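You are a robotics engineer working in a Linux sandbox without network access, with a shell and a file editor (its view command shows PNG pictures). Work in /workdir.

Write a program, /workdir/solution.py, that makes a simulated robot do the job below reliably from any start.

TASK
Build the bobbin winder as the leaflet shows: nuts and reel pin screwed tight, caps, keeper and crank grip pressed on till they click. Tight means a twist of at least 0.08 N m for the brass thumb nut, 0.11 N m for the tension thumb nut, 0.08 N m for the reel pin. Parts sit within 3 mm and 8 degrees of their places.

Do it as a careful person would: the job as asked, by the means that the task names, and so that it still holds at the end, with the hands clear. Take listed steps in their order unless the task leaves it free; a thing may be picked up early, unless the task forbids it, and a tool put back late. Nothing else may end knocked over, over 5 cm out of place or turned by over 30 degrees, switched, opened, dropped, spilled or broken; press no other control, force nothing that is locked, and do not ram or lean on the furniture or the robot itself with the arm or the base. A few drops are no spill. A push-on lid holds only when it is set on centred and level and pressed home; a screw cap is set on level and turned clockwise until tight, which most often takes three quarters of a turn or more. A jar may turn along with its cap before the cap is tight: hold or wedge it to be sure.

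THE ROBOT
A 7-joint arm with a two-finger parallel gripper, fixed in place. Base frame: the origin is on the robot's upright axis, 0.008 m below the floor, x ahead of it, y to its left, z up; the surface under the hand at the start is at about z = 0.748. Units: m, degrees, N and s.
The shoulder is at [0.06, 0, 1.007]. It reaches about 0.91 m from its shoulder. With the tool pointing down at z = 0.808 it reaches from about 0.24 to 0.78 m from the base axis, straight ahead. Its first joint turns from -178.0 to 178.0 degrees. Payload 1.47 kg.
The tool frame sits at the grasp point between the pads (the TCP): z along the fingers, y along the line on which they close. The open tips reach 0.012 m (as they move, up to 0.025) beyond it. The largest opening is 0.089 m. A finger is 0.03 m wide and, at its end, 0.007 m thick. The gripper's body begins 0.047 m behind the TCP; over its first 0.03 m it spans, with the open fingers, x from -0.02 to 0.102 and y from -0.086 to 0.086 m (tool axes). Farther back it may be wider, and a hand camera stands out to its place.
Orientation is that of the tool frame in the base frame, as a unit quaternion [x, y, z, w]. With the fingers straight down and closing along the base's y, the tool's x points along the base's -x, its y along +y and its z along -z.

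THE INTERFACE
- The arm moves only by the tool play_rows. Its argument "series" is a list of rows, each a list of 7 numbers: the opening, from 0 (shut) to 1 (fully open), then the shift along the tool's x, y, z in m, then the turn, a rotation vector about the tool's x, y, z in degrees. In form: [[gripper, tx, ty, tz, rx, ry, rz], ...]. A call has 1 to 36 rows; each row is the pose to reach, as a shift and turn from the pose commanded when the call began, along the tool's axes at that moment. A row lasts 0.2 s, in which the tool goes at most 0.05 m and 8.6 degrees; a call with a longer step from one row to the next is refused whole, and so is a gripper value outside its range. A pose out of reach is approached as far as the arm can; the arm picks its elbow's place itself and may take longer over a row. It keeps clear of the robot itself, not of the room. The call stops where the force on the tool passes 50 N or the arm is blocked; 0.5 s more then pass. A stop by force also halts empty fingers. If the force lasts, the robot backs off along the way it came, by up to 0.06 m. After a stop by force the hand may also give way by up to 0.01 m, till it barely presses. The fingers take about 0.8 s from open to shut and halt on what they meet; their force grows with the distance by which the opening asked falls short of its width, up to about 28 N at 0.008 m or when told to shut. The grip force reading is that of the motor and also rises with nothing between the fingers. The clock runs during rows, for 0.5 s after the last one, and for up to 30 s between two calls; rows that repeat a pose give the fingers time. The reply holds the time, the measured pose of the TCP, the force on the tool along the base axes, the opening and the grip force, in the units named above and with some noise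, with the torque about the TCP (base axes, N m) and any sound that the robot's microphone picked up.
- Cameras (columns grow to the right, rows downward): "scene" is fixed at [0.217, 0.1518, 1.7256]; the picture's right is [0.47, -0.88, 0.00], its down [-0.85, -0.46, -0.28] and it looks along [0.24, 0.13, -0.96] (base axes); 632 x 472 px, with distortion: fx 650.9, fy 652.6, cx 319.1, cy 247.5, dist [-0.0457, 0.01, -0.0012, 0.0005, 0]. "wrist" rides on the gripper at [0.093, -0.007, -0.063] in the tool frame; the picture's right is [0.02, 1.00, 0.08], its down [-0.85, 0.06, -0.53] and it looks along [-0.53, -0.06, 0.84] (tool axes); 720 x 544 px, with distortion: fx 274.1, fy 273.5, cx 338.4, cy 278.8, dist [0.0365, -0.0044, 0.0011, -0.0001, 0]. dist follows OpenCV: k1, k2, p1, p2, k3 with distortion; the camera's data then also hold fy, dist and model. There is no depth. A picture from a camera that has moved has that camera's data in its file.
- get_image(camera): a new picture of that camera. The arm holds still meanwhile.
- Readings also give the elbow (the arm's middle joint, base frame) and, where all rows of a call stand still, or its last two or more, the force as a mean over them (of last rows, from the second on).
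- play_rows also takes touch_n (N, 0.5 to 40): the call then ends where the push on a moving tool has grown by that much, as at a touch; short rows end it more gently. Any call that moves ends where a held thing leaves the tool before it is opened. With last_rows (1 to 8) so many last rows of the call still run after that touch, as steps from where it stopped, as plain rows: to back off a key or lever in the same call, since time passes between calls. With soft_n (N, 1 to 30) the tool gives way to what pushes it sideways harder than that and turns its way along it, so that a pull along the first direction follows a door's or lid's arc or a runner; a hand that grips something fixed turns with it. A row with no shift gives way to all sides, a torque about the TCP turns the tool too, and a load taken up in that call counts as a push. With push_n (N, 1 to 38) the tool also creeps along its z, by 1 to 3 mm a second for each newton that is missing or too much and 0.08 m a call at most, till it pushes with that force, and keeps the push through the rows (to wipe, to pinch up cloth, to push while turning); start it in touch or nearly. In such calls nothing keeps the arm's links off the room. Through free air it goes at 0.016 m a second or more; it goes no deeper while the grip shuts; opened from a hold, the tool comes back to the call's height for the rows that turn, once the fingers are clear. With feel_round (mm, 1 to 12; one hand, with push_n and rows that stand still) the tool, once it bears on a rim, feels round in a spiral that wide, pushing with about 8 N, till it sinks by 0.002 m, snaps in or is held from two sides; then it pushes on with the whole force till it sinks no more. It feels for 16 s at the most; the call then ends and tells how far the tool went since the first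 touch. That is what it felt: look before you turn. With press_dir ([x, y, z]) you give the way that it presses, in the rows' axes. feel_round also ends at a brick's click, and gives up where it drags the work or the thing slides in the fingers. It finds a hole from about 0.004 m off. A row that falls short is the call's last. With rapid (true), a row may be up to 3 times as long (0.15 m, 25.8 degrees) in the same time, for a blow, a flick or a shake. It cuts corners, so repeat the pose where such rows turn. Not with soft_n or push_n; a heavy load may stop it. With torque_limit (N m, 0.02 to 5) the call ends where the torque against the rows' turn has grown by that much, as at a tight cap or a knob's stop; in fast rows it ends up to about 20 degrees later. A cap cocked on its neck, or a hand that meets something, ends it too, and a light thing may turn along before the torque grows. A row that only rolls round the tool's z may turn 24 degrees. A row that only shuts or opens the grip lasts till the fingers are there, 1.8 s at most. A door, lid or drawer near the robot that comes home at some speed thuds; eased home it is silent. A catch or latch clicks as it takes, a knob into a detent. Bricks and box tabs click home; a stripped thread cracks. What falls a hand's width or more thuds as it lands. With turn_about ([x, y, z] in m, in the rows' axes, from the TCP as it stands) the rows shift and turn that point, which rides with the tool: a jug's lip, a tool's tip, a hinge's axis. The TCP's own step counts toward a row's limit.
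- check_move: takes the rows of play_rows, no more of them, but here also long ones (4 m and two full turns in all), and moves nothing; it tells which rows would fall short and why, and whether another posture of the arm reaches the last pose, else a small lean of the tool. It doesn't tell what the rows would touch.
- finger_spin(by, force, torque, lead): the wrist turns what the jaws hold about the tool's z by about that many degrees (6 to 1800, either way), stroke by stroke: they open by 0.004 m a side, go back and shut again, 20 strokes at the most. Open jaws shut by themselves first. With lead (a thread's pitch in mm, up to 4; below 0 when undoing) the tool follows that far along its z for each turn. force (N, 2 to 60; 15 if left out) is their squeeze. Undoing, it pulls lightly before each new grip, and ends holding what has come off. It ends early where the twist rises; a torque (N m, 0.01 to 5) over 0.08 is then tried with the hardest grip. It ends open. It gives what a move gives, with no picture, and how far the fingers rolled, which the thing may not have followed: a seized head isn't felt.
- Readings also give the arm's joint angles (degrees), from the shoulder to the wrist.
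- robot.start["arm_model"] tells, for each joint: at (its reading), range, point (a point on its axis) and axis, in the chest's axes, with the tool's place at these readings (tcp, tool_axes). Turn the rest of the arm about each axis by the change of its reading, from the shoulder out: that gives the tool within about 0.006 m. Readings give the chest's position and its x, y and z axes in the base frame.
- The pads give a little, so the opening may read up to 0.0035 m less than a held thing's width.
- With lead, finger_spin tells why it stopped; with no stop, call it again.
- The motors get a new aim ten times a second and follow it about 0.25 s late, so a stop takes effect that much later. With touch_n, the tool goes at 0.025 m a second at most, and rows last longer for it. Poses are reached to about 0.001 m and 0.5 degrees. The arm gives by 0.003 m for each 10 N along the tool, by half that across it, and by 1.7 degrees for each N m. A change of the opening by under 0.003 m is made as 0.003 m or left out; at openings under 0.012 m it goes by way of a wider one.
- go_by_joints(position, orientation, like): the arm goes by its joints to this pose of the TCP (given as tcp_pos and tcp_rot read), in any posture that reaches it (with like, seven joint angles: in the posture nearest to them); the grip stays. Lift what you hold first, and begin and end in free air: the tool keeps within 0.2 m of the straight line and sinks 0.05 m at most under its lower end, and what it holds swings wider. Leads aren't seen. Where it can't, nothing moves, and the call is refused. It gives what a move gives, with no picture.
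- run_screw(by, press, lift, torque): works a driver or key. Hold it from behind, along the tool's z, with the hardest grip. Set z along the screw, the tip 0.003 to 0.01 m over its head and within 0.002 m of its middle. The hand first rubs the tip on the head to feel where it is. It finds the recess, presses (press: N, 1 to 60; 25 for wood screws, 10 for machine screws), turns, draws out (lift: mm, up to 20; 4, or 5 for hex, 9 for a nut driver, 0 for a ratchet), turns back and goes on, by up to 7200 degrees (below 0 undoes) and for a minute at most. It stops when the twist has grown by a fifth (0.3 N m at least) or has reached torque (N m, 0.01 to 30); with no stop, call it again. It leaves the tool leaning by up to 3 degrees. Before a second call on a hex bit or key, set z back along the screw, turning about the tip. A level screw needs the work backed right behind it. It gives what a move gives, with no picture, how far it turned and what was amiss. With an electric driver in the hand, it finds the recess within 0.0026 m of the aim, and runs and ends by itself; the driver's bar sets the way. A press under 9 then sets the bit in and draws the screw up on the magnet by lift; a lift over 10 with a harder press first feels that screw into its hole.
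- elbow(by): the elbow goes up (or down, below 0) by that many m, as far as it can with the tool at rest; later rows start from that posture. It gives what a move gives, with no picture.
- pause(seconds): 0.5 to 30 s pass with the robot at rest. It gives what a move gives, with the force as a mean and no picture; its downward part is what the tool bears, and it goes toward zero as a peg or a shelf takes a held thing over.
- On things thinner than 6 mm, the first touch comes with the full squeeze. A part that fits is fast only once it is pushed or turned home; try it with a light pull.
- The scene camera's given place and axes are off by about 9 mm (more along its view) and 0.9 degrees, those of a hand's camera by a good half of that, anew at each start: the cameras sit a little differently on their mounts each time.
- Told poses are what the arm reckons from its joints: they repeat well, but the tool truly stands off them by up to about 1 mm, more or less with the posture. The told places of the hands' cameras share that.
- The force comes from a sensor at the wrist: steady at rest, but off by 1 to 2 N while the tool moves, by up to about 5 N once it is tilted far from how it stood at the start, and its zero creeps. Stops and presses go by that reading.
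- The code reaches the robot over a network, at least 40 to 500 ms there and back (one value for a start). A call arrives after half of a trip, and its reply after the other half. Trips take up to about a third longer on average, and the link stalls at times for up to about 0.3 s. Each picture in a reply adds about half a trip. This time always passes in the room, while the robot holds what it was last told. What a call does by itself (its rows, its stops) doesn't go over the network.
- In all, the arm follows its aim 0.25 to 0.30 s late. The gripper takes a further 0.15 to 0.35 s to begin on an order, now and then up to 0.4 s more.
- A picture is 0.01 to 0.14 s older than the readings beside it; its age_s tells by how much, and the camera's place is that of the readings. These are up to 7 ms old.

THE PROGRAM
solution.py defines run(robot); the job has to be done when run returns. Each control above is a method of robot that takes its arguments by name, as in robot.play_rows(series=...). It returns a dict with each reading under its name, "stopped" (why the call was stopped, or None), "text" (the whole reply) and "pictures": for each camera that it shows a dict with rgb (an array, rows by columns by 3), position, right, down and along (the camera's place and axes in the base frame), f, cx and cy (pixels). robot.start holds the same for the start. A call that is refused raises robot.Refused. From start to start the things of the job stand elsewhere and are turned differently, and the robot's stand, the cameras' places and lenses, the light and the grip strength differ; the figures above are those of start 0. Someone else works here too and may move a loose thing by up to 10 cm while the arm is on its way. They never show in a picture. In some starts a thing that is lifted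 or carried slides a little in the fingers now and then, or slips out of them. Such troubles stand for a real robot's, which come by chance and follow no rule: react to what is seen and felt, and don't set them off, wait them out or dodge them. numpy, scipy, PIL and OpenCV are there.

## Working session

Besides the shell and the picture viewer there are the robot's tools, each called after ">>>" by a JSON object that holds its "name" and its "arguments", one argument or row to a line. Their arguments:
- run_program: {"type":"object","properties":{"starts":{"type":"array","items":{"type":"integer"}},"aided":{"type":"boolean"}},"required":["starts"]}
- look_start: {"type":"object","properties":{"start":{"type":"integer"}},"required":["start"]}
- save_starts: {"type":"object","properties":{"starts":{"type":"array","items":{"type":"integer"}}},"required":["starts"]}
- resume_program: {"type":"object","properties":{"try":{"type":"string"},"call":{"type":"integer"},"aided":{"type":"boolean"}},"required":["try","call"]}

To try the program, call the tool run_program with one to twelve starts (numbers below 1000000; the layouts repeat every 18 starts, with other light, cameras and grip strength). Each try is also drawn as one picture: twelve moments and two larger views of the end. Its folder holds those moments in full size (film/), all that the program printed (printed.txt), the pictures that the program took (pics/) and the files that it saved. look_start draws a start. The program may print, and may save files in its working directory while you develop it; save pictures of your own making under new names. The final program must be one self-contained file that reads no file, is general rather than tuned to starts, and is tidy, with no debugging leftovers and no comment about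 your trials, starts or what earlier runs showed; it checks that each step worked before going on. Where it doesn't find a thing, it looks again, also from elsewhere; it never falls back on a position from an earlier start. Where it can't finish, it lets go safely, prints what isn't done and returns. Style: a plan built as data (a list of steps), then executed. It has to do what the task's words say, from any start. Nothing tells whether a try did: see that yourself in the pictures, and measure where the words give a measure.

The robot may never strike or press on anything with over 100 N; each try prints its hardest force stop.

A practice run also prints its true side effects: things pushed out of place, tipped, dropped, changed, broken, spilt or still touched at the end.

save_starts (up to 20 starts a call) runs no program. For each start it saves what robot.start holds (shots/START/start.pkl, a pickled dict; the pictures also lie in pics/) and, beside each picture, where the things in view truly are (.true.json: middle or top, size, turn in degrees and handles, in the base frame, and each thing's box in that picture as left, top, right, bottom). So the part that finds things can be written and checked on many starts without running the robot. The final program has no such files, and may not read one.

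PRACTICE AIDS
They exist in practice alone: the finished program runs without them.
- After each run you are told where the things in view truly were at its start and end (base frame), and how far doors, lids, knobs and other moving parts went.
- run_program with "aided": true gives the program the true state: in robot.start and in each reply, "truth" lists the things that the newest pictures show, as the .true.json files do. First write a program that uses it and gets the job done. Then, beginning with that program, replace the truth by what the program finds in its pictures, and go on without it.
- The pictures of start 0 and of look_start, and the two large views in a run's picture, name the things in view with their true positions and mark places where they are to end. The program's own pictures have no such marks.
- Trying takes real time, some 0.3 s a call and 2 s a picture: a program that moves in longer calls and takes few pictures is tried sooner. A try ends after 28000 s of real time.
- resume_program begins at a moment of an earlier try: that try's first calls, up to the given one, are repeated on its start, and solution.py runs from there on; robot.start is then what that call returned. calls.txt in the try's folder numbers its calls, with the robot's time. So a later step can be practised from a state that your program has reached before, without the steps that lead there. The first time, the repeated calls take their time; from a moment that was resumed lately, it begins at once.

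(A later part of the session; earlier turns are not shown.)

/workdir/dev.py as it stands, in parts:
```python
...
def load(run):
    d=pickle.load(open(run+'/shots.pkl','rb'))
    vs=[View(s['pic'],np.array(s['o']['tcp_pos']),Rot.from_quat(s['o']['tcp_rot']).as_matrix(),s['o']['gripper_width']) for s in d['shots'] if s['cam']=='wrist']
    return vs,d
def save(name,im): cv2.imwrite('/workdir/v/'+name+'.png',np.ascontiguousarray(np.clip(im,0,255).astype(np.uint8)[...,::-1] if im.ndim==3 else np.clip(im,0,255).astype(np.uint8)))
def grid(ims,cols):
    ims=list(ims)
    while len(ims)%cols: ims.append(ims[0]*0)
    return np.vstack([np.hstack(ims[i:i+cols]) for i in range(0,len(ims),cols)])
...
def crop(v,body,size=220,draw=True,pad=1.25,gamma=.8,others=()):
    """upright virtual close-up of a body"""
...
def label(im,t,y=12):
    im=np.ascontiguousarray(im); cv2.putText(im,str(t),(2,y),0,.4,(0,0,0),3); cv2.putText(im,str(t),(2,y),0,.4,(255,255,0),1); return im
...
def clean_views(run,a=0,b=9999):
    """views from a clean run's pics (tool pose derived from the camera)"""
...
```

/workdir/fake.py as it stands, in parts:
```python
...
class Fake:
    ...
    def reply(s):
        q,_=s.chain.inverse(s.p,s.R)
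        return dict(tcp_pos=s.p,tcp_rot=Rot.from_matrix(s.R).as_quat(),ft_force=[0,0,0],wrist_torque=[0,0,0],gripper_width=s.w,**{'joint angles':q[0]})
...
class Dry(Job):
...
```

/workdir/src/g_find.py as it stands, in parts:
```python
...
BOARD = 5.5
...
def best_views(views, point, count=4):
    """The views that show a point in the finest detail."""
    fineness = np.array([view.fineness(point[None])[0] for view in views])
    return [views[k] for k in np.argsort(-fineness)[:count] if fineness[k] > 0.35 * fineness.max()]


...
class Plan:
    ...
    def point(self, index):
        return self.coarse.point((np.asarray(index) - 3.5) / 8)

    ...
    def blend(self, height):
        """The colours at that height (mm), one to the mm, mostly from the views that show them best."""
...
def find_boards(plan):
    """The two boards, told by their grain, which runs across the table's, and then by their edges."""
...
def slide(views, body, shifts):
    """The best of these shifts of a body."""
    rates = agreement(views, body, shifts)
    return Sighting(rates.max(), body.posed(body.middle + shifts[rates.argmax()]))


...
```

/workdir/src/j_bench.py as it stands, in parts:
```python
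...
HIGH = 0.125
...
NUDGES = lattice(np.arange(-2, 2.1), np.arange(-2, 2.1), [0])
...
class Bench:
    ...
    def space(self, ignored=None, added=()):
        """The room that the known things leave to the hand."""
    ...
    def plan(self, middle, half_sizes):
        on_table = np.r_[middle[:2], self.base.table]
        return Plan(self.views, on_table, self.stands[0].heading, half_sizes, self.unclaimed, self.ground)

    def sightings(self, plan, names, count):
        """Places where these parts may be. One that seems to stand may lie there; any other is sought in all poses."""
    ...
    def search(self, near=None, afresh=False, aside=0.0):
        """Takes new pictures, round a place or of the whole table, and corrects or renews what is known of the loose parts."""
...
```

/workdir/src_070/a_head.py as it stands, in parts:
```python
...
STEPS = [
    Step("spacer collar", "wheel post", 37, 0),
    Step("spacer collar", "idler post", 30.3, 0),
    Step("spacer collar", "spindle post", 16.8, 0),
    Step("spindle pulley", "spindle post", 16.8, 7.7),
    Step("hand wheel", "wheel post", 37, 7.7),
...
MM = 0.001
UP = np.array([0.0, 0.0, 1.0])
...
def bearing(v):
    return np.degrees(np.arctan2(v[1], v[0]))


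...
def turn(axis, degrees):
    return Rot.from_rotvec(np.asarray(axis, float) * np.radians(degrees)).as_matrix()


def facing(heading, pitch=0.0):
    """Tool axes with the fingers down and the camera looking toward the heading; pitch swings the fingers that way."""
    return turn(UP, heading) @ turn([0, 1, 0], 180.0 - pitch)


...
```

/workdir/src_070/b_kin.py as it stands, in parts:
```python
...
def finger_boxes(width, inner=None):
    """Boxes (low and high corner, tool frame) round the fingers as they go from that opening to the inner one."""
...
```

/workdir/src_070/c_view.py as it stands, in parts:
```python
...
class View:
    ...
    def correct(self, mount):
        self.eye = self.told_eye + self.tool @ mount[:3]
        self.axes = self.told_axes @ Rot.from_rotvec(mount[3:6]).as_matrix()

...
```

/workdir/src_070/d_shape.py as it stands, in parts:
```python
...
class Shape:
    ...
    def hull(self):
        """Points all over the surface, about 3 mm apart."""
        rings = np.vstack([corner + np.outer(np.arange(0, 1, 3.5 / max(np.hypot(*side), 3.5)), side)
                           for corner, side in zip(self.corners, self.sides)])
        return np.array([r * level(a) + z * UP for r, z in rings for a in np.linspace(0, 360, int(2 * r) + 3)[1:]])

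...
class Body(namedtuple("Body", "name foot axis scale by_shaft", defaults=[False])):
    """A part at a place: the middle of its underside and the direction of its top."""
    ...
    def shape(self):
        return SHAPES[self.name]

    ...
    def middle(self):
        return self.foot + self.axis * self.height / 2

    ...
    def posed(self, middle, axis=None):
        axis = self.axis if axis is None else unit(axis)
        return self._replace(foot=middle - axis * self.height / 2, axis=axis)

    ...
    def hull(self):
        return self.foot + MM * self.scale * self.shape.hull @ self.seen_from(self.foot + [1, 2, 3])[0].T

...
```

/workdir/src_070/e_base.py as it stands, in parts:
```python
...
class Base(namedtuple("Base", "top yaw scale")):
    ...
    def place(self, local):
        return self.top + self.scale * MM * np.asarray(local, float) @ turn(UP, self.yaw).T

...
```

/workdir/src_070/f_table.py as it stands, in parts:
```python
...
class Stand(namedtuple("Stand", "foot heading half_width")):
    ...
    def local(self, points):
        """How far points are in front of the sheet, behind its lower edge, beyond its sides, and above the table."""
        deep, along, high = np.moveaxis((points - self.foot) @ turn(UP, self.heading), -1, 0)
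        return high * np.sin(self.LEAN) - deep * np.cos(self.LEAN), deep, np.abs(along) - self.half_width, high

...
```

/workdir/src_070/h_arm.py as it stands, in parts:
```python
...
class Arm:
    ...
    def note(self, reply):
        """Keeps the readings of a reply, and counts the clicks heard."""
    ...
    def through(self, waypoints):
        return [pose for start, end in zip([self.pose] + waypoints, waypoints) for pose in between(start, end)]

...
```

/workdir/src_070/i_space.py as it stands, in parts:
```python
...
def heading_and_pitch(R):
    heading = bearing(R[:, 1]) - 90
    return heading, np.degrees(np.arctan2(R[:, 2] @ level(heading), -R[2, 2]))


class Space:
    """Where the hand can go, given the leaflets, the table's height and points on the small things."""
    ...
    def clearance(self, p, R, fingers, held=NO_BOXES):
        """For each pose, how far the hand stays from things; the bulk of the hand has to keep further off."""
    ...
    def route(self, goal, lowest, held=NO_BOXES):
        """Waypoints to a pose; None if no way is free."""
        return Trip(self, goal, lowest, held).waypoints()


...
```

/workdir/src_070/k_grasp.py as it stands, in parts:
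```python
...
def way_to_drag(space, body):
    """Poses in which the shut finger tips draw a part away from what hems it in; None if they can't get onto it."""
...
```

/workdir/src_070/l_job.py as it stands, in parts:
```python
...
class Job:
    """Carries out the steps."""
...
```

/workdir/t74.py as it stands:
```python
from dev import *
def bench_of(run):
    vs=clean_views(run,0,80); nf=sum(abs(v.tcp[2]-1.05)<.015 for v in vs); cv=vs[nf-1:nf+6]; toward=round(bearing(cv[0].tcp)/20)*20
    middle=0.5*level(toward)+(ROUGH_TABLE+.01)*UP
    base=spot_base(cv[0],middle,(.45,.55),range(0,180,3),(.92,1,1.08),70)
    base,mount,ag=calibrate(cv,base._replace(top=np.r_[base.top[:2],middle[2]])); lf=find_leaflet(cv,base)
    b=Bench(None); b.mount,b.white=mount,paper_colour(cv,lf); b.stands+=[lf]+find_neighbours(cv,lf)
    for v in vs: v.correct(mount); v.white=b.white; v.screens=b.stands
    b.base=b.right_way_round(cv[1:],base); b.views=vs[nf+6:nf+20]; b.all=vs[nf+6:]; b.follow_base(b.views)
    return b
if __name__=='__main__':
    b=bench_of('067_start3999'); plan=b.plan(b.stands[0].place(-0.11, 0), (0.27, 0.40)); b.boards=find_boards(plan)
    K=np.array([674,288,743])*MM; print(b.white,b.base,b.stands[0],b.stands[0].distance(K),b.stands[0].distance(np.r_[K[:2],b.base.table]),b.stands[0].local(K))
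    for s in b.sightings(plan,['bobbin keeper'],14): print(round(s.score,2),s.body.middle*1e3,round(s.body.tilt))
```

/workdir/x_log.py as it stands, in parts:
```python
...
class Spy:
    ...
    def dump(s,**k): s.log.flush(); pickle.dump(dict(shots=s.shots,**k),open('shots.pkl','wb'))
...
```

```bash
cd /workdir && sed -n 60,359p src/g_find.py; cat > t85.py <<'EOF'
from t74 import *
import t74
b=bench_of('070_start3127'); area=(b.stands[0].place(-0.11, 0), (0.27, 0.40)); b.boards=find_boards(b.plan(*area))
J=type('J',(),dict(crank=0))()
for s in STEPS[:8]: b.built.append((s.part,Job.local(J,s,s.seat)))
def get(a,c):
    vs=clean_views('070_start3127',a,c)
    for v in vs: v.correct(b.mount); v.white=b.white; v.screens=b.stands
    return vs
first=b.views
pin=Body('reel pin',0,UP,b.base.scale).posed(np.array([632.6,63.8,777.1])*MM)
for name,vs in (('first',first),('594',get(594,620)),('690',get(690,716)),('729',get(729,755))):
    b.views=vs; plan=b.plan(*area)
    print(name,'slide %.2f'%slide(best_views(vs,pin.middle),pin,NUDGES).score,[(round(s.score,2),np.round(s.body.middle*1e3),round(s.body.tilt)) for s in sorted(b.sightings(plan,['reel pin'],14),key=lambda s:-s.score)[:3]])
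b.views=get(729,780)
print('close slide %.2f'%slide(best_views(b.views,pin.middle),pin,NUDGES).score,[v.n for v in best_views(b.views,pin.middle)],[(round(s.score,2),np.round(s.body.middle*1e3),round(s.body.tilt)) for s in b.sightings(b.plan(pin.middle,(.05,.05)),['reel pin'],3)])
save('a',grid([label(crop(v,pin,200),v.n) for v in get(731,737)+get(757,780)],7))
EOF
python3 t85.py
```

```text
def likeness(hsv, finish):
    """How well colours fit a finish, from 0 to 1."""
    match = np.ones(hsv.shape[:-1], np.float32)
    for channel, bounds in enumerate(FINISHES[finish]):
        if bounds is not ANY:
            match *= np.interp(hsv[..., channel], bounds, (0, 1, 1, 0))
    return match


def best_views(views, point, count=4):
    """The views that show a point in the finest detail."""
    fineness = np.array([view.fineness(point[None])[0] for view in views])
    return [views[k] for k in np.argsort(-fineness)[:count] if fineness[k] > 0.35 * fineness.max()]


def edge_agreement(view, points, tangents, shifts):
    """How well the picture's edges run along these, in their weakest quarters above all."""
    pixels, normals = view.across(points, tangents)
    x, y = normals.T
    xx, xy, yy = np.moveaxis(view.slopes(points + shifts[:, None]), -1, 0)
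    along = ((x * x - y * y) * (xx - yy) + 4 * x * y * xy) / (xx + yy + 0.12)
    spread = np.linalg.svd(pixels - pixels.mean(0), full_matrices=False)[0]
    quarter = np.round(bearing(spread.T) / 90) % 4
    return np.exp(np.mean([np.log(np.maximum(along[:, quarter == k].mean(1), 0.03)) for k in set(quarter)], 0))


def coil_agreement(view, spring, shifts):
    """How plainly the shading of a spring that is seen from its side comes and goes with its coils."""
    along, angles = np.linspace(0, 1, 24)[:, None], np.arange(-45, 46, 15)
    spokes = np.array([level(angle) for angle in angles]) @ spring.seen_from(view.eye)[0].T
    points = spring.foot + spring.radius * spokes + spring.height * along[..., None] * spring.axis
    shade = np.log(view.sample(view.project(points + shifts[:, None, None])).sum(-1) + 30)
    shade -= ndimage.gaussian_filter1d(shade, 2.5, axis=1)
    wave = np.exp(2j * np.pi * (COILS * along - angles / 360))
    return ramp(np.abs((shade * wave).mean((1, 2))) / (shade.std((1, 2)) + 0.02), 0.08, 0.45)


def colour_agreement(view, body, shifts):
    """For each shift of a body, how well the picture's colours fit the finishes of its faces."""
    points, faces = body.faces(view.eye)
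    finishes = np.array(body.shape.finishes)[faces]
    if body.name == "reel pin" and body.tilt > 45:
        finishes = np.where(finishes == "chrome", "steel", "chrome")
    told = view.sees(points) & (finishes != "chrome")
    if not told.any():
        return np.zeros(len(shifts))
    hsv = in_hsv(view.sample(view.project(points[told] + shifts[:, None])) / view.white)
    hsv[:, ~np.isin(finishes[told], ("black", "bore")), 2] /= view.shade
    matches = [likeness(hsv[:, finishes[told] == finish], finish) for finish in set(finishes[told])]
    match = np.average([m.mean(1) for m in matches], 0, [np.sqrt(m.shape[1]) for m in matches])
    if body.name in SMOOTH_CAPS and body.axis @ unit(view.eye - body.middle) > 0.5:
        axes = body.seen_from(view.eye)[0]
        crown = body.foot + body.height * body.axis + 2 * MM * np.array([level(a) for a in range(0, 360, 45)]) @ axes.T
        rough = view.slopes(crown + shifts[:, None]) @ [1, 0, 1]
        match *= (0.4 / (rough + 0.4)).mean(1)
    return match


def agreement(views, body, shifts=np.zeros((1, 3))):
    """For each shift of a body, how well its edges and its colours agree with the pictures, from 0 to 1."""
    edge, colour, total = np.zeros(len(shifts)), np.zeros(len(shifts)), 1e-6
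    for view in views:
        points, tangents = body.edges(view.eye)
        seen = view.sees(points)
        if seen.sum() >= 8:
            weight = seen.mean() ** 2
            if body.name == "tension spring" and 60 < body.tilt < 120:
                edge += weight * coil_agreement(view, body, shifts)
            else:
                edge += weight * edge_agreement(view, points[seen], tangents[seen], shifts)
            colour += weight * colour_agreement(view, body, shifts)
            total += weight
    return edge * colour / total ** 2


class Plan:
    """A region as seen from straight above, blended from all views, in focus at any chosen height."""

    def __init__(self, views, middle, heading, half_sizes, allowed, ground):
        self.views, self.allowed, self.ground, self.layers = views, allowed, ground, {}
        self.coarse = Chart(middle, heading, half_sizes, 8 * MM)
        self.size = tuple(8 * n for n in self.coarse.shape[::-1])

    def point(self, index):
        return self.coarse.point((np.asarray(index) - 3.5) / 8)

    def grounded(self, sighting):
        """Marks a sighting down if its part would be inside something, or would float or be sunk wherever the edges lie."""
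        points, free = sighting.body.hull(), self.allowed(sighting.body.middle)
        gap = np.clip(0, *((points[:, 2] - self.ground(points, margin)).min() for margin in (4 * MM, -5 * MM)))
        return sighting._replace(score=sighting.score * (0.4 + 0.6 * free * ramp(abs(gap), 3.5 * MM, 2 * MM)))

    def relief(self, body, count):
        """From 0 to 1, how clearly so many views differ on the ground that a body would hide in some of them."""
        views, points = best_views(self.views, body.middle, count), body.middle + lattice(*[np.arange(-24, 25, 1.5)] * 2, [0])
        points[:, 2] = self.ground(points)
        seen = sum(view.sees(points) for view in views) == len(views)
        hidden = sum(body.hides(view.eye, points) for view in views)
        never, at_times = seen & (hidden == 0), seen & (hidden > 0) & (hidden < len(views))
        if not (np.any(never) and np.any(at_times)):
            return 0.3
        shades = np.log(np.array([view.from_above(points)[0] for view in views]) + 10)
        spread = np.linalg.norm(np.ptp(shades - np.median(shades[:, never], 1, keepdims=True), axis=0), axis=-1)
        return ramp(np.median(spread[at_times]) - 1.5 * np.median(spread[never]), 0.0, 0.2)

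    def blend(self, height):
        """The colours at that height (mm), one to the mm, mostly from the views that show them best."""
        points, colours, total = self.coarse.points + height * MM * UP, 0.0, 1e-9
        for view in self.views:
            weight = cv2.erode(view.fineness(points).astype(np.float32), np.ones((3, 3))) ** 4
            weight, pixels = (cv2.resize(m, self.size) for m in (weight, view.project(points).astype(np.float32)))
            colours = colours + weight[..., None] * cv2.remap(view.rgb, pixels, None, cv2.INTER_LINEAR)
            total = total + weight[..., None]
        return colours / total

    def layer(self, height):
        """Colours, and the strength and direction of edges, at that height (mm)."""
        height = 2 * round(height / 2)
        if height not in self.layers:
            colours = self.blend(height)
            xx, xy, yy = np.moveaxis(slopes_of(colours), -1, 0)
            edges = np.stack([xx - yy, 2 * xy]) / (xx + yy + 0.06)
            self.layers[height] = in_hsv(colours / self.views[0].white).astype(np.float16), edges.astype(np.float16)
        return [stored.astype(np.float32) for stored in self.layers[height]]

    def discs(self, radius, height, finish):
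        """How much each place looks like the middle of a disc of that radius (mm), height and finish."""
        hsv, edges = self.layer(height)
        y, x = np.indices((2 * int(radius) + 5,) * 2) - int(radius) - 2.0
        r, angle = np.hypot(x, y), np.arctan2(y, x)
        rim, face = ramp(np.abs(r - radius), 1.2, 0), 1.0 * (r < radius - 0.3) * (r > min(0.72 * radius, radius - 1.3))
        roundness = sum(cv2.filter2D(edge, -1, rim * wave(2 * angle) / rim.sum())
                        for edge, wave in zip(edges, (np.cos, np.sin)))
        return np.maximum(roundness, 0) * cv2.filter2D(likeness(hsv, finish), -1, face / face.sum())

    def blots(self, radius, height, finish):
        """How much each place looks like the middle of a blot of about that radius (mm), at that height and of that finish."""
        match = likeness(self.layer(height)[0], finish)
        return cv2.GaussianBlur(match, (0, 0), 0.5 * radius) - 1.2 * cv2.GaussianBlur(match, (0, 0), 1.2 * radius)

    def rods(self, length, radius, height, finish):
        """How much each place looks like the middle of a lying rod of that size (mm), height and finish."""
        hsv, edges = self.layer(height)
        y, x = np.indices((int(length) // 2 * 2 + 11,) * 2) - int(length) // 2 - 5.0
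        best = 0.0
        for angle in np.radians(np.arange(0, 180, 260 / length)):
            across, along = x * np.cos(angle) + y * np.sin(angle), y * np.cos(angle) - x * np.sin(angle)
            aligned = edges[0] * float(np.cos(2 * angle)) + edges[1] * float(np.sin(2 * angle))
            sides = [ramp(np.abs(sign * across - radius), 1.4, 0) * (np.abs(along) < 0.4 * length) for sign in (-1, 1)]
            ends = [-ramp(np.abs(sign * along - length / 2), 2.2, 0) * (np.abs(across) < 0.6 * radius) for sign in (-1, 1)]
            found = [np.maximum(cv2.filter2D(aligned, -1, line / np.abs(line).sum()), 0.02) for line in sides + ends]
            best = np.maximum(best, found[0] * found[1] * np.sqrt(found[2] * found[3]))
        return np.cbrt(best) * cv2.blur(likeness(hsv, finish), (int(1.5 * radius),) * 2)

    @cached_property
    def mat(self):
        """A mask of the blue mat, on which the parts of another job lie."""
        blue = (likeness(self.layer(2)[0], "blue") > 0.3).astype(np.uint8)
        outlines = cv2.findContours(blue, cv2.RETR_EXTERNAL, cv2.CHAIN_APPROX_SIMPLE)[0]
        patches = [np.int32(cv2.boxPoints(cv2.minAreaRect(outline))) for outline in outlines if cv2.contourArea(outline) > 1500]
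        return cv2.drawContours(0 * blue, patches, -1, 1, cv2.FILLED)

    def peaks(self, pattern, radius, heights, finish):
        """The places that look most like a pattern (discs, blots or rods) at any of the heights, the best first."""
        best = np.max([pattern(radius, height, finish) for height in heights], 0) * (1 - 0.7 * self.mat)
        spots = np.argwhere((best == cv2.dilate(best, np.ones((11, 11)))) & (best > 0.015))
        places = self.point(spots[np.argsort(-best[tuple(spots.T)])])
        return places[self.allowed(places)]


class Board(namedtuple("Board", "middle heading half_sizes")):
    def beyond(self, points):
        """How far points lie outside the board, as seen from above."""
        return (np.abs((points - self.middle) @ turn(UP, self.heading))[..., :2] - self.half_sizes).max(-1)


def find_boards(plan):
    """The two boards, told by their grain, which runs across the table's, and then by their edges."""
    colours = plan.blend(BOARD)
    xx, _, yy = np.moveaxis(cv2.blur(slopes_of(cv2.GaussianBlur(colours, (0, 0), 1.2)), (7, 7)), -1, 0)
    grain = ((xx - yy) / (xx + yy + 1e-4) + 1) * likeness(in_hsv(colours / plan.views[0].white), "timber")
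    image = np.dstack([np.sqrt(colours + 10), 0.6 * grain])
    fill, boards = cv2.blur(grain, (125, 290), borderType=cv2.BORDER_CONSTANT), []
    for _ in range(2):
        middle, fits = np.array(np.unravel_index(fill.argmax(), fill.shape)), []
        fill[:, max(middle[1] - 200, 0):middle[1] + 200] = -9
        offsets = np.moveaxis(np.mgrid[-190:191, -95:96], 0, -1)
        for yaw in np.arange(-12, 12.1, 0.5):
            index = (middle + offsets @ turn(UP, yaw)[:2, :2].T)[..., ::-1].astype(np.float32)
            patch = cv2.remap(image, index, None, cv2.INTER_LINEAR)
            sides, score = [], 0.0
            for profile, sizes in ((np.median(patch[:, 45:-45], 1), (260, 325)), (np.median(patch[65:-65], 0), (112, 145))):
                step = np.sqrt(np.linalg.norm(ndimage.gaussian_filter1d(profile, 1.2, axis=0, order=1), axis=1))
                onset = np.clip(15 * ndimage.gaussian_filter1d(profile[:, 3], 8, order=1), -0.4, 0.4)
                pairs = np.tril(np.triu((step * onset)[:, None] - step * onset, sizes[0]), sizes[1])
                sides.append(np.array(np.unravel_index(pairs.argmax(), pairs.shape)) - len(step) // 2)
                score += pairs.max() / sizes[0]
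            centre = plan.point(middle + turn(UP, yaw)[:2, :2] @ np.mean(sides, 1))
            fits.append((score, Board(centre, bearing(plan.coarse.axes[:, 0]) + yaw, np.ptp(sides, axis=1) * MM / 2)))
        boards.append(max(fits, key=lambda fit: fit[0])[1])
    return boards


def lattice(*stations):
    """All the points with these coordinates, given in mm."""
    return np.array(list(itertools.product(*stations)), float) * MM


def slide(views, body, shifts):
    """The best of these shifts of a body."""
    rates = agreement(views, body, shifts)
    return Sighting(rates.max(), body.posed(body.middle + shifts[rates.argmax()]))


def settle(views, body, turning=0.0):
    """Fits a roughly placed body to the pictures and rates it."""
    views = best_views(views, body.middle)
    across = np.linalg.svd(body.axis[None])[2][1:]
    body = fit_body(views, body, np.eye(3) * MM, turning * across if turning else ())
    return Sighting(agreement(views, body)[0], body)


def signs_of_hole(views, cap):
    """Above 0 if the pictures show a dark hole in a cap's foot, below 0 if they show none, and 0 if they don't show it."""
    total, weights = 0.0, 0.1
    for view in views:
        axes, eye = cap.seen_from(view.eye)
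        weight = (ramp(unit(eye)[2], -0.2, -0.7) * view.fineness(cap.foot[None])[0]) ** 2
        spots = cap.foot + lattice(np.linspace(-1.5, 1.5, 5), np.linspace(-1, 1, 5), [0]) @ axes.T
        left, middle, right = (view.from_above(spots + side * MM * axes[:, 1])[0].sum(1) + 10 for side in (-4, 0, 4))
        total, weights = total + weight * (0.65 - (middle / np.minimum(left, right)).min()), weights + weight
    return total / weights


def signs_of_seam(views, grip):
    """How much the crank grip's wood changes its shade where its hole ends inside."""
    changes = [0.0]
    for view in best_views(views, grip.middle):
        arc = np.array([level(angle) for angle in range(-50, 51, 10)]) @ grip.seen_from(view.eye)[0].T * grip.radius
        below, above = (np.log(view.from_above(grip.at(height) + arc)[0] + 10) for height in (14.3, 17.7))
        changes.append(np.linalg.norm(above - below, axis=1).mean())
    return np.mean(changes)


def hole_end_first(views, cap):
    """Turns a cap round unless its foot is the end with the hole."""
    lying_grip = cap.name == "crank grip" and 45 < cap.tilt < 135
    return max(cap, cap.flipped(), key=lambda way: signs_of_hole(views, way) + (lying_grip and signs_of_seam(views, way)))


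def spot_upright(plan, name, scale, count):
    """Looks at so many of the likeliest places for a part that stands."""
    radius, height, finish = OUTLINES[name][0]
    supports = scale * np.array((0, BOARD) + HOLDERS.get(name, ()))
    tries = []
    for place in plan.peaks(plan.discs, scale * radius, scale * height + np.r_[supports, scale * PLATE[2]], finish)[:count]:
        ground = (plan.ground(place) - place[2]) / MM
        shifts = lattice(np.arange(-4.5, 4.6, 1.5), np.arange(-4.5, 4.6, 1.5), [ground] if ground > 2 * BOARD else supports)
        tries.append(slide(best_views(plan.views, place), Body(name, place, UP, scale), shifts))
    sightings = [settle(plan.views, body) for score, body in tries if score > 0.1]
    if name == "pin holder":  # It must not take the place of a part that looks like it.
        return [Sighting(0.7 * score, body) for score, body in sightings]
    return sightings if name in HOLDERS else [plan.grounded(sighting) for sighting in sightings]


def spot_fallen(plan, name, scale, places, tilts):
    """Looks at these places for a part that lies or leans."""
    height = OUTLINES[name][1][1]
    corners, sightings = SHAPES[name].corners - [0, height], []
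    for place in places:
        views, tries = best_views(plan.views, place, 3), []
        grounds = (plan.ground(place + lattice((-8, 8), (-8, 8), [0])) - place[2]) / MM
        rises = np.unique(np.linspace(min(grounds), max(grounds), 3))
        shifts = lattice(np.arange(-9, 9.1, 1.5), np.arange(-3, 3.1, 1.5), rises)
        for tilt, yaw in itertools.product(np.radians(tilts), range(0, 360, 5 if name == "reel pin" else 20)):
            if yaw == 0 or np.sin(tilt) > 0.05:
                axis = np.cos(tilt) * UP + np.sin(tilt) * level(yaw)
                rest = (corners @ [np.sin(tilt), -np.cos(tilt)]).max()
                body = Body(name, place + scale * MM * (rest * UP - height * axis), axis, scale)
                tries.append(slide(views, body, shifts @ turn(UP, yaw).T))
        tries.sort(key=lambda sighting: -sighting.score)
        sightings += [settle(plan.views, body, 0.1 * (body.tilt < 179)) for _, body in tries[:4]]
    return [plan.grounded(sighting) for sighting in sightings]


def share_out(sightings, wanted, least=0.15):
    """Gives each wanted name a place of its own, so that the sum of the scores is the highest."""
    places = []
    for sighting in sorted(sightings, key=lambda s: -s.score * np.sqrt(s.body.radius)):
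        body = sighting.body
        place = next((p for p in places if apart(p[0].body.middle, body.middle) < 0.8 * (p[0].body.radius + body.radius)), None)
        if place:
            place.append(sighting)
        elif sighting.score > least:
            places.append([sighting])
    table = [[max((s for s in place if s.body.name == name), key=lambda s: s.score, default=Sighting(0.0, None))
              for place in places] for name in wanted]
    scores = np.array([[s.score for s in row] for row in table]).reshape(len(wanted), len(places))
    return [table[i][j] for i, j in zip(*linear_sum_assignment(scores ** 2, maximize=True)) if scores[i, j] > least]
first slide 0.45 [(np.float64(0.47), array([632.,  65., 778.]), 0), (np.float64(0.17), array([720., 519., 771.]), 0), (np.float64(0.14), array([614., 552., 771.]), 0)]
594 slide 0.45 [(np.float64(0.52), array([632.,  64., 777.]), 0), (np.float64(0.14), array([859.,  41., 739.]), 94), (np.float64(0.14), array([857.,  41., 742.]), 100)]
690 slide 0.54 [(np.float64(0.57), array([632.,  63., 778.]), 0), (np.float64(0.13), array([459., 358., 771.]), 0), (np.float64(0.11), array([447.,  64., 771.]), 0)]
729 slide 0.46 [(np.float64(0.5), array([632.,  64., 777.]), 0), (np.float64(0.13), array([459., 359., 771.]), 0), (np.float64(0.12), array([751., -11., 777.]), 0)]
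close slide 0.33 [767, 765, 780, 777] [(np.float64(0.36), array([633.,  63., 778.]), 0), (np.float64(0.01), array([640.,  66., 746.]), 91), (np.float64(0.01), array([641.,  64., 743.]), 93), (np.float64(0.01), array([641.,  63., 739.]), 95), (np.float64(0.01), array([641.,  62., 740.]), 91), (np.float64(0.02), array([608.,  67., 745.]), 96), (np.float64(0.02), array([640.,  60., 746.]), 91), (np.float64(0.02), array([608.,  67., 746.]), 90), (np.float64(0.01), array([609.,  65., 743.]), 101), (np.float64(0.01), array([640.,  60., 746.]), 91), (np.float64(0.0), array([617.,  69., 745.]), 102), (np.float64(0.01), array([616.,  69., 745.]), 92), (np.float64(0.01), array([616.,  68., 748.]), 100)]
```

```bash
cd /workdir && cat > t86.py <<'EOF'
from t74 import *
b=bench_of('070_start3127'); area=(b.stands[0].place(-0.11, 0), (0.27, 0.40)); b.boards=find_boards(b.plan(*area))
J=type('J',(),dict(crank=0))()
for s in STEPS[:8]: b.built.append((s.part,Job.local(J,s,s.seat)))
def get(a,c):
    vs=clean_views('070_start3127',a,c)
    for v in vs: v.correct(b.mount); v.white=b.white; v.screens=b.stands
    return vs
rest=get(757,780)
b.survey=lambda aside:get(729,755)
def vr(t,d,h):
    o=rest[:2]; del rest[:2]; print('visit',np.round(t*1e3),[v.n for v in o]); return o
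b.views_round=vr
b.missing=[s.part for s in STEPS[8:]]
b.search()
print(b.missing)
for x in b.loose: print(x.name,np.round(x.middle*1e3),round(x.tilt),round(bearing(x.axis)))
pickle.dump(dict(loose=[tuple(x) for x in b.loose]),open('/tmp/l.pkl','wb'))
vs=get(777,800); pin=Body('reel pin',0,UP,b.base.scale).posed(np.array([640,90,760])*MM)
save('a',grid([label(crop(v,pin,300,False,2),v.n) for v in vs],5))
EOF
python3 t86.py; cat fake.py
```

```text
visit [666. 128. 739.] [757, 760]
visit [447.  66. 747.] [763, 765]
visit [632.  64. 777.] [767, 769]
[]
crank grip [667. 128. 739.] 87 -99
bobbin [461. 360. 738.] 0 0
bobbin keeper [433. 152. 739.] 0 0
tension disc [446.  -3. 747.] 0 0
tension disc [447.  66. 747.] 0 0
tension spring [648. 244. 738.] 0 0
tension thumb nut [644.   1. 743.] 0 0
reel pin [633.  64. 777.] 0 0
felt washer [566.  -5. 748.] 0 0
thread reel [747. -19. 756.] 0 0
reel cap [581. 141. 738.] 0 0
"""planning-only harness: python3 fake.py LAYOUT..."""
from dev import *
START=pickle.load(open('/workdir/shots/0/start.pkl','rb'))
class Fake:
    class Refused(Exception): pass
    def __init__(s,verbose=False): s.start=START; s.chain=Chain(START); s.p=np.array(START['tcp_pos']); s.R=Rot.from_quat(START['tcp_rot']).as_matrix(); s.w=FULL_WIDTH; s.rows=0; s.verbose=verbose
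    def reply(s):
        q,_=s.chain.inverse(s.p,s.R)
        return dict(tcp_pos=s.p,tcp_rot=Rot.from_matrix(s.R).as_quat(),ft_force=[0,0,0],wrist_torque=[0,0,0],gripper_width=s.w,**{'joint angles':q[0]})
    def play_rows(s,series,**k):
        r=np.array(series[-1]); s.rows+=len(series)+4; s.p=s.p+s.R@r[1:4]; s.R=s.R@Rot.from_rotvec(r[4:],degrees=True).as_matrix(); s.w=r[0]*FULL_WIDTH; return s.reply()
    def elbow(s,by): return s.reply()
    def say(s,*a):
        if s.verbose: print('   #',*a)
class Dry(Job):
    def __init__(s,w,verbose=False):
        Job.__init__(s,Fake(verbose)); b=s.bench; s.notes=[]
        b.base=Base(*w['base']); b.stands=[Stand(*t) for t in w['stands']]; b.boards=[Board(*t) for t in w['boards']]; b.loose=[Body(*t) for t in w['loose']]
        b.look=lambda: None; b.crank_heading=lambda views,wheel: w.get('crank',40.)
        b.built=list(w.get('built',[])); b.pedestals=[Body(*t) for t in w.get('pedestals',[]) if len(t)>3]
        r=s.arm.robot; r.p=b.on_table(-.2,0)+HIGH*UP; r.R=facing(b.stands[0].heading+60); s.arm.note(r.reply())
    def locate(s,name):
        bodies=[b for b in s.bench.loose if b.name==name]
        if not bodies: raise Trouble('lost')
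        return min(bodies,key=lambda body: body.tilt + apart(body.foot, s.bench.base.top))
    def check_hold(s): pass
    def shift_on_table(s,body): return np.zeros(3)
    def grips(s,body): s.arm.grip(grip_width(body)); return True
    def take(s,body,grasp):
        p=heading_and_pitch(grasp.pose[1])[1]
        if abs(p)>1 or body.tilt: s.notes.append('%s t%.0f p%.0f'%(body.name.split()[-1],body.tilt,p))
        Job.take(s,body,grasp)
    def set_down(s,pose,body): Job.set_down(s,pose,body); s.bench.loose.append(body); s.bench.missing.remove(body.name); s.notes.append('>%.0f'%body.tilt)
    def drag(s,body):
        P=way_to_drag(s.bench.space(body),body)
        if not P: raise Trouble('no drag')
        s.reach((P[0][0]+.015*UP,P[0][1]),0); s.notes.append('DRAG')
        s.bench.loose=[o for o in s.bench.loose if o is not body]; new=body.posed(body.middle+P[-1][0]-P[0][0]); h=new.hull()
        s.bench.loose.append(new.posed(new.middle-(h[:,2]-s.bench.ground(h,0)).min()*UP))
    def dry(s,step):
        h=s.fetch(step); pose=s.pose_on_post(step,s.hold,h); R=pose[1]
        s.travel(s.bench.space(),(s.target(step,step.entry+14+leeway(s.hold)).foot-R@s.hold.foot,R)); s.arm.move(*pose)
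        s.let_go_on_post(step); s.bench.built.append((step.part,s.local(step,step.seat)))
        if step.part=='hand wheel': s.bench.built.append(("crank pin", POSTS["wheel post"] + CRANK_THROW * level(0) + 17.7 * UP))
def test(w,tag):
    j=Dry(w); t=time.time(); bad=0
    for step in STEPS:
        try: j.dry(step)
        except Trouble as e:
            import traceback; bad+=1
            j.notes.append('**FAIL %s: %s @%s'%(step.part,e,'/'.join(f.name for f in traceback.extract_tb(e.__traceback__)[2:-1]))); j.hold=None
            r=j.arm.robot; b=j.bench; r.p=b.on_table(-.2,0)+HIGH*UP; r.R=facing(b.stands[0].heading+60); j.arm.note(r.reply())
    print(tag,'%.0fs'%(time.time()-t),j.arm.robot.rows,' '.join(j.notes),flush=True); return bad
def world(i): return pickle.load(open(f'/workdir/worlds/{i}.pkl','rb'))
if __name__=='__main__':
    for i in sys.argv[1:]: test(world(int(i)),i)
```

View /workdir/v/a.png

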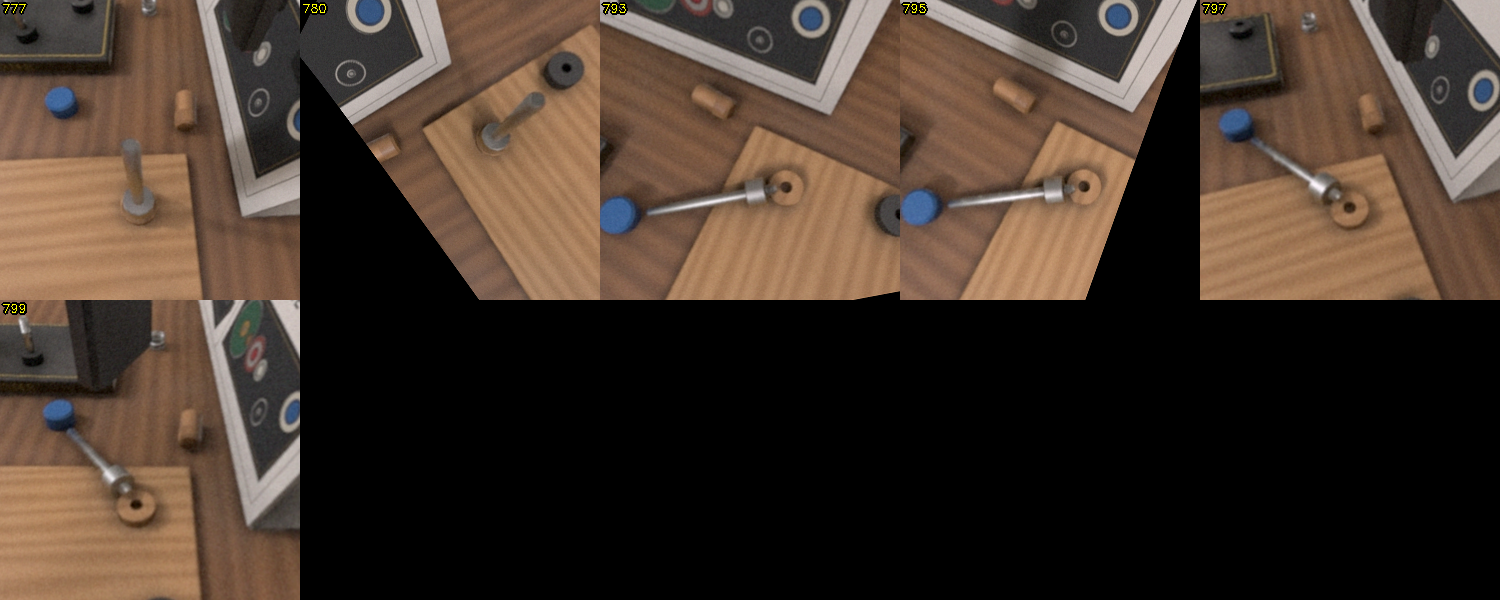

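```bash
cd /workdir && cat > t87.py <<'EOF'
from fake import *
import fake
d=pickle.load(open('runs/071_start3127/shots.pkl','rb')); w=d['states'][0]
for gp in ((667,128,739.5),(660,131,739.5),(663,130,739.5)):
  for withpin in (1,0):
    j=Dry(w); b=j.bench; r=j.arm.robot
    pin=[x for x in b.loose if x.name=='reel pin'][0]
    g=[x for x in b.loose if x.name=='crank grip'][0]; b.loose=[x for x in b.loose if x is not g and (withpin or x is not pin)]
    g=g.posed(np.array(gp)*MM); b.loose.append(g)
    r.p=np.array([639,6,857])*MM; r.R=facing(-90); r.w=0; j.arm.note(r.reply())
    P=way_to_drag(b.space(g),g)
    if not P: print(gp,withpin,None); continue
    p,R=P[0]; sp=b.space(); way=sp.route((p+.015*UP,R),sp.table+HIGH)
    only=Space(j.arm,b.stands,sp.table,sp.ground,pin.hull()); only.from_tall_things=lambda q:np.ones(q.shape[:-1])
    cl=lambda W:only.clearance(*map(np.array,zip(*W)),finger_boxes(0)).min()*1e3
    print(gp,withpin,np.round(heading_and_pitch(R)),'way',round(bearing(P[-1][0]-p)),'pin room drag %.1f'%cl(P),'sunk %.1f'%cl([(q-.014*UP,S) for q,S in P]),way and ('rows',len(j.arm.through(way)),'room %.1f'%cl(j.arm.through(way))))
EOF
python3 t87.py
```

```text
(667, 128, 739.5) 1 [-90.   0.] way 135 pin room drag 31.6 sunk 17.6 ('rows', 10, 'room 43.7')
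(667, 128, 739.5) 0 [90.  0.] way 135 pin room drag -2.5 sunk -11.0 ('rows', 24, 'room 2.1')
(660, 131, 739.5) 1 [-105.  -20.] way 120 pin room drag 8.7 sunk -4.1 ('rows', 10, 'room 17.9')
(660, 131, 739.5) 0 [-105.  -20.] way 120 pin room drag 8.7 sunk -4.1 ('rows', 10, 'room 17.9')
(663, 130, 739.5) 1 [-105.  -20.] way 120 pin room drag 8.7 sunk -4.1 ('rows', 10, 'room 18.4')
(663, 130, 739.5) 0 [-105.  -20.] way 120 pin room drag 8.7 sunk -4.1 ('rows', 10, 'room 18.4')
```

```bash
cd /workdir && cat > t88.py <<'EOF'
from dev import *
vs=clean_views('070_start3127'); calls=[l.split() for l in open('runs/070_start3127/calls.txt')]; k=0; s=''; rec=[]
for c in calls:
    if c[3]=='get_image':
        rec.append((s,c[0],vs[k])); k+=1; s=''
    else: s+=c[3][0]+str(round(float(c[1])-t,1) if k else '')+' '
    t=float(c[1])
ims=[]
for (s,c,v),(s2,_,_) in zip(rec,rec[1:]):
    if v.n>1100 and len(s2.split())>=5 and v.tcp[2]<.80 and v.tcp[1]<.18:
        h,p=heading_and_pitch(v.tool); print(c,v.n,np.round(v.tcp*1e3),round(h),round(p),s2[:60])
        B=Body('thread reel',0,UP,1).posed(v.tcp+v.tool[:,2]*.04); ims.append(label(crop(v,B,300,False,2.4),v.n))
save('a',grid(ims,5))
EOF
python3 t88.py
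```

```text
1128 1193 [585. 132. 792.] -231 0 p3.0 p1.9 p2.3 p2.4 p2.0 
1149 1214 [601. 118. 792.] -54 0 p2.9 p1.9 p2.4 p2.0 p3.4 
1304 1372 [575. 145. 776.] -234 -30 p2.2 p1.8 p1.5 p1.4 e1.2 p5.4 p3.5 p1.6 p2.4 p2.2 p2.1 
1331 1399 [510.  94. 784.] 79 0 p2.4 p2.1 p2.4 p2.4 p2.3 
1352 1421 [507.  85. 784.] 73 20 p2.2 p1.7 p2.4 p2.2 p2.3 
1372 1441 [509.  93. 785.] 80 0 p2.4 p1.9 p2.4 p2.2 p2.5 
1393 1462 [507.  84. 784.] 73 20 p1.9 p1.7 p2.4 p2.2 p2.5 
1414 1484 [509.  93. 785.] 79 0 p2.3 p2.0 p2.3 p2.2 p2.3 
1435 1505 [507.  83. 784.] 73 20 p2.0 p2.0 p2.4 p2.2 p2.5 
```

View /workdir/v/a.png

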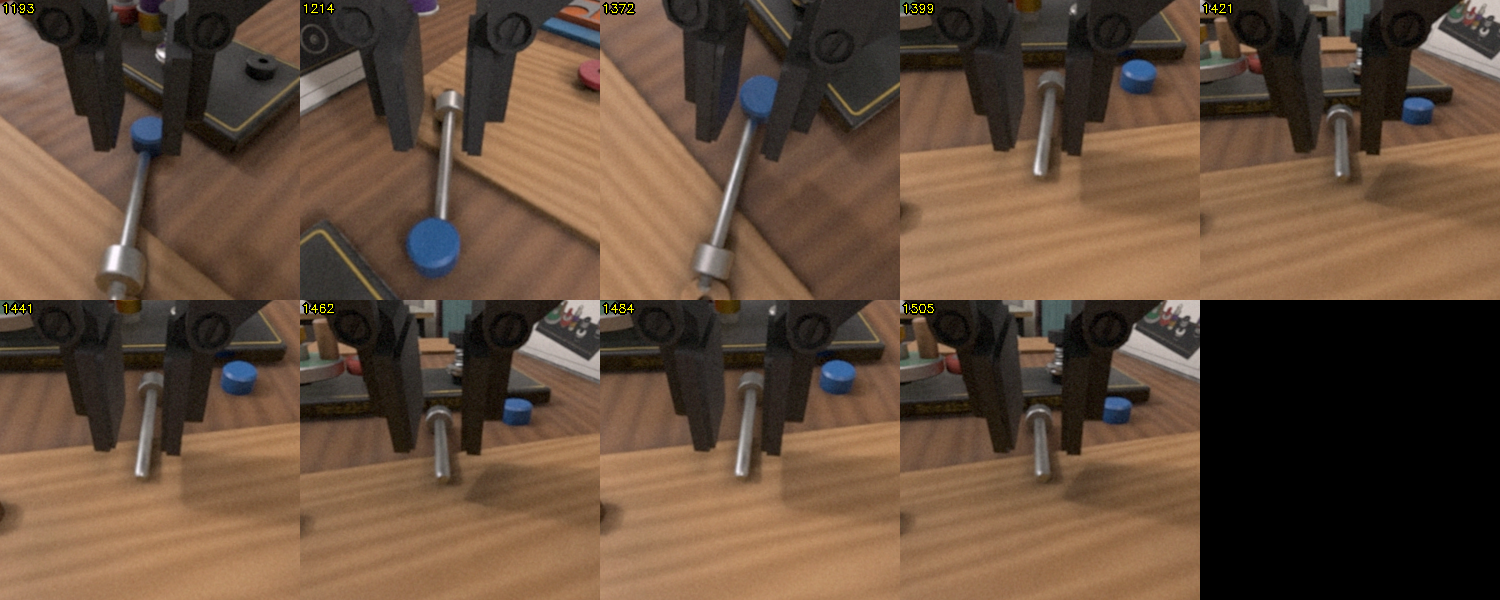

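```bash
cd /workdir && cat > t89.py <<'EOF'
from t74 import *
from multiprocessing import Pool
def one(run):
    try:
        b=bench_of(run); area=(b.stands[0].place(-0.11, 0), (0.27, 0.40)); plan=b.plan(*area); bs=find_boards(plan)
    except Exception as e: print(run,e); return None
    im=np.ascontiguousarray(np.clip(255*(plan.blend(BOARD)/255)**.8,0,255).astype(np.uint8))
    o=plan.point([0,0]); A=np.array([plan.point([1,0])-o,plan.point([0,1])-o])
    for B in bs:
        P=B.middle+(np.array([[1,1,0],[1,-1,0],[-1,-1,0],[-1,1,0]])*np.r_[B.half_sizes,0])@turn(UP,B.heading).T
        cv2.polylines(im,[np.int32(((P-o)@np.linalg.pinv(A))[:,::-1])],True,(0,255,0),1)
    pickle.dump(dict(col=plan.blend(BOARD).astype(np.float32),low=plan.blend(0).astype(np.float32),white=b.white,scale=b.base.scale),open('/tmp/bd_%s.pkl'%run,'wb'))
    print(run,'scale %.3f'%b.base.scale,[(np.round(B.middle[:2]*1e3),np.round(2e3*B.half_sizes/b.base.scale)) for B in bs],flush=True)
    return label(cv2.resize(im,(400,272),interpolation=cv2.INTER_AREA),run)
if __name__=='__main__':
    runs=[os.path.basename(r) for p in sys.argv[1:] for r in sorted(glob.glob('runs/'+p))]
    with Pool(os.cpu_count()) as p: ims=[i for i in p.map(one,runs) if i is not None]
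    save('a',grid(ims,4))
EOF
nproc; time OMP_NUM_THREADS=1 python3 t89.py '070_*'
```

```text
2
070_start3124 scale 0.944 [(array([420.,  82.]), array([320., 145.])), (array([ 415., -338.]), array([296., 134.]))]
070_start3122 scale 1.021 [(array([ 423., -412.]), array([296., 133.])), (array([404.,  12.]), array([287., 134.]))]
070_start3125 scale 1.021 [(array([311., 383.]), array([285., 133.])), (array([606.,  72.]), array([296., 133.]))]
070_start3123 scale 0.941 [(array([268., 392.]), array([321., 147.])), (array([583.,  92.]), array([295., 134.]))]
070_start3126 scale 0.940 [(array([264., 475.]), array([321., 150.])), (array([557., 140.]), array([296., 134.]))]
070_start3128 scale 1.042 [(array([399.,  34.]), array([291., 131.])), (array([ 410., -387.]), array([296., 133.]))]
070_start3127 scale 1.024 [(array([510.,   7.]), array([297., 118.])), (array([532., 466.]), array([273., 121.]))]
070_start3129 scale 0.979 [(array([454., 126.]), array([307., 132.])), (array([ 450., -307.]), array([296., 134.]))]
070_start3130 scale 0.946 [(array([630.,  43.]), array([295., 133.])), (array([359., 344.]), array([298., 145.]))]
070_start3132 scale 1.035 [(array([595., 125.]), array([295., 132.])), (array([308., 434.]), array([276., 128.]))]
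070_start3131 scale 1.013 [(array([ 345., -436.]), array([296., 133.])), (array([397., -31.]), array([309., 135.]))]
070_start3133 scale 1.019 [(array([651., 139.]), array([296., 134.])), (array([366., 416.]), array([282., 125.]))]
real	0m29.691s
user	0m56.020s
sys	0m1.336s
```

View /workdir/v/a.png

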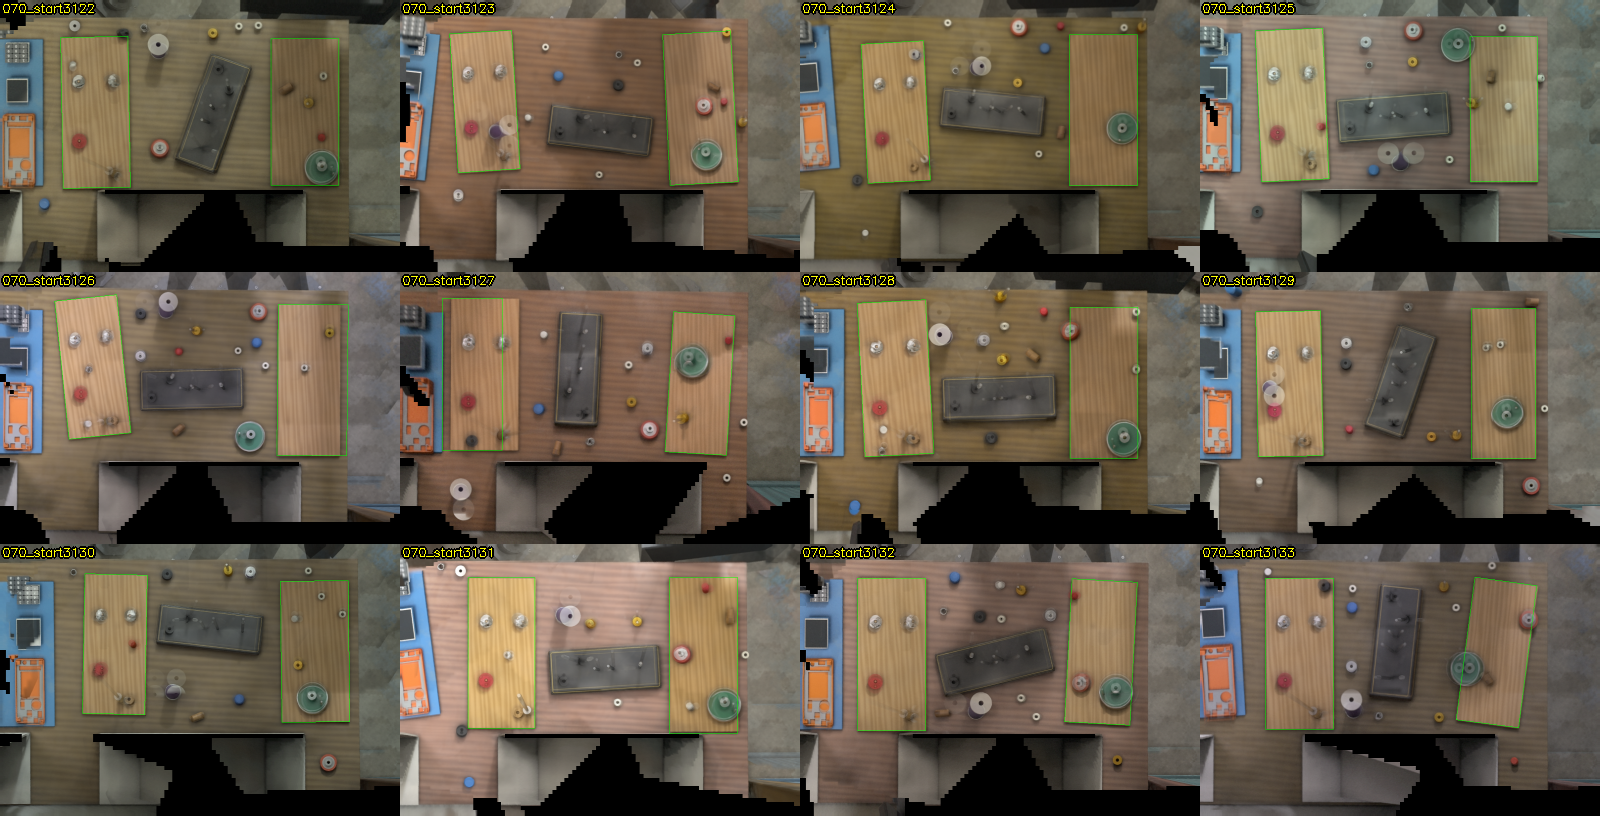

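```bash
cd /workdir && ls runs | sed 's/_start.*//' | uniq -c | awk '{printf "%s:%s ",$2,$1}'; echo; time OMP_NUM_THREADS=1 python3 t89.py '06[0-9]_*' '05[0-9]_*' 2>&1 | sed 's/array//g; s/[()]//g; s/  */ /g' | sort > /tmp/boards.txt; wc -l /tmp/boards.txt; ls /tmp/bd_* | wc -l; grep -v '29[4-7]\., 13[2-5]\.' /tmp/boards.txt | cut -c1-150
```

```text
002:1 003:1 005:9 006:9 007:1 008:1 009:1 010:1 011:1 012:1 013:1 014:1 015:1 016:1 017:1 018:3 019:1 020:12 021:8 022:12 023:10 024:10 025:10 026:10 027:10 028:10 029:10 031:1 032:1 033:1 034:10 035:1 036:1 037:1 039:1 040:1 041:1 042:1 043:1 044:1 045:1 046:1 047:1 048:10 050:1 051:1 052:1 053:1 054:1 055:1 056:1 057:1 058:1 059:1 060:10 061:10 062:1 063:1 064:1 065:1 066:10 067:12 068:1 069:12 070:12 071:1 
69 /tmp/boards.txt
65
050_start3054 [Errno 2] No such file or directory: '/workdir/runs/050_start3054/pics/000_wrist.json'
051_start3054 [Errno 2] No such file or directory: '/workdir/runs/051_start3054/pics/000_wrist.json'
052_start3054 [Errno 2] No such file or directory: '/workdir/runs/052_start3054/pics/000_wrist.json'
053_start3054 [Errno 2] No such file or directory: '/workdir/runs/053_start3054/pics/000_wrist.json'
054_start3054 [Errno 2] No such file or directory: '/workdir/runs/054_start3054/pics/000_wrist.json'
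055_start3054 [Errno 2] No such file or directory: '/workdir/runs/055_start3054/pics/000_wrist.json'
056_start3054 [Errno 2] No such file or directory: '/workdir/runs/056_start3054/pics/000_wrist.json'
057_start3054 [Errno 2] No such file or directory: '/workdir/runs/057_start3054/pics/000_wrist.json'
058_start3054 [Errno 2] No such file or directory: '/workdir/runs/058_start3054/pics/000_wrist.json'
059_start3054 [Errno 2] No such file or directory: '/workdir/runs/059_start3054/pics/000_wrist.json'
062_start3082 [Errno 2] No such file or directory: '/workdir/runs/062_start3082/pics/000_wrist.json'
063_start3054 [Errno 2] No such file or directory: '/workdir/runs/063_start3054/pics/000_wrist.json'
064_start3054 [Errno 2] No such file or directory: '/workdir/runs/064_start3054/pics/000_wrist.json'
065_start3054 [Errno 2] No such file or directory: '/workdir/runs/065_start3054/pics/000_wrist.json'
066_start3102 'NoneType' object has no attribute '_replace'
067_start4009 scale 1.028 [[511., 2.], [295., 109.], [533., 467.], [272., 122.]]
068_start3999 [Errno 2] No such file or directory: '/workdir/runs/068_start3999/pics/000_wrist.json'
real	2m15.892s
user	4m16.828s
sys	0m4.184s
```

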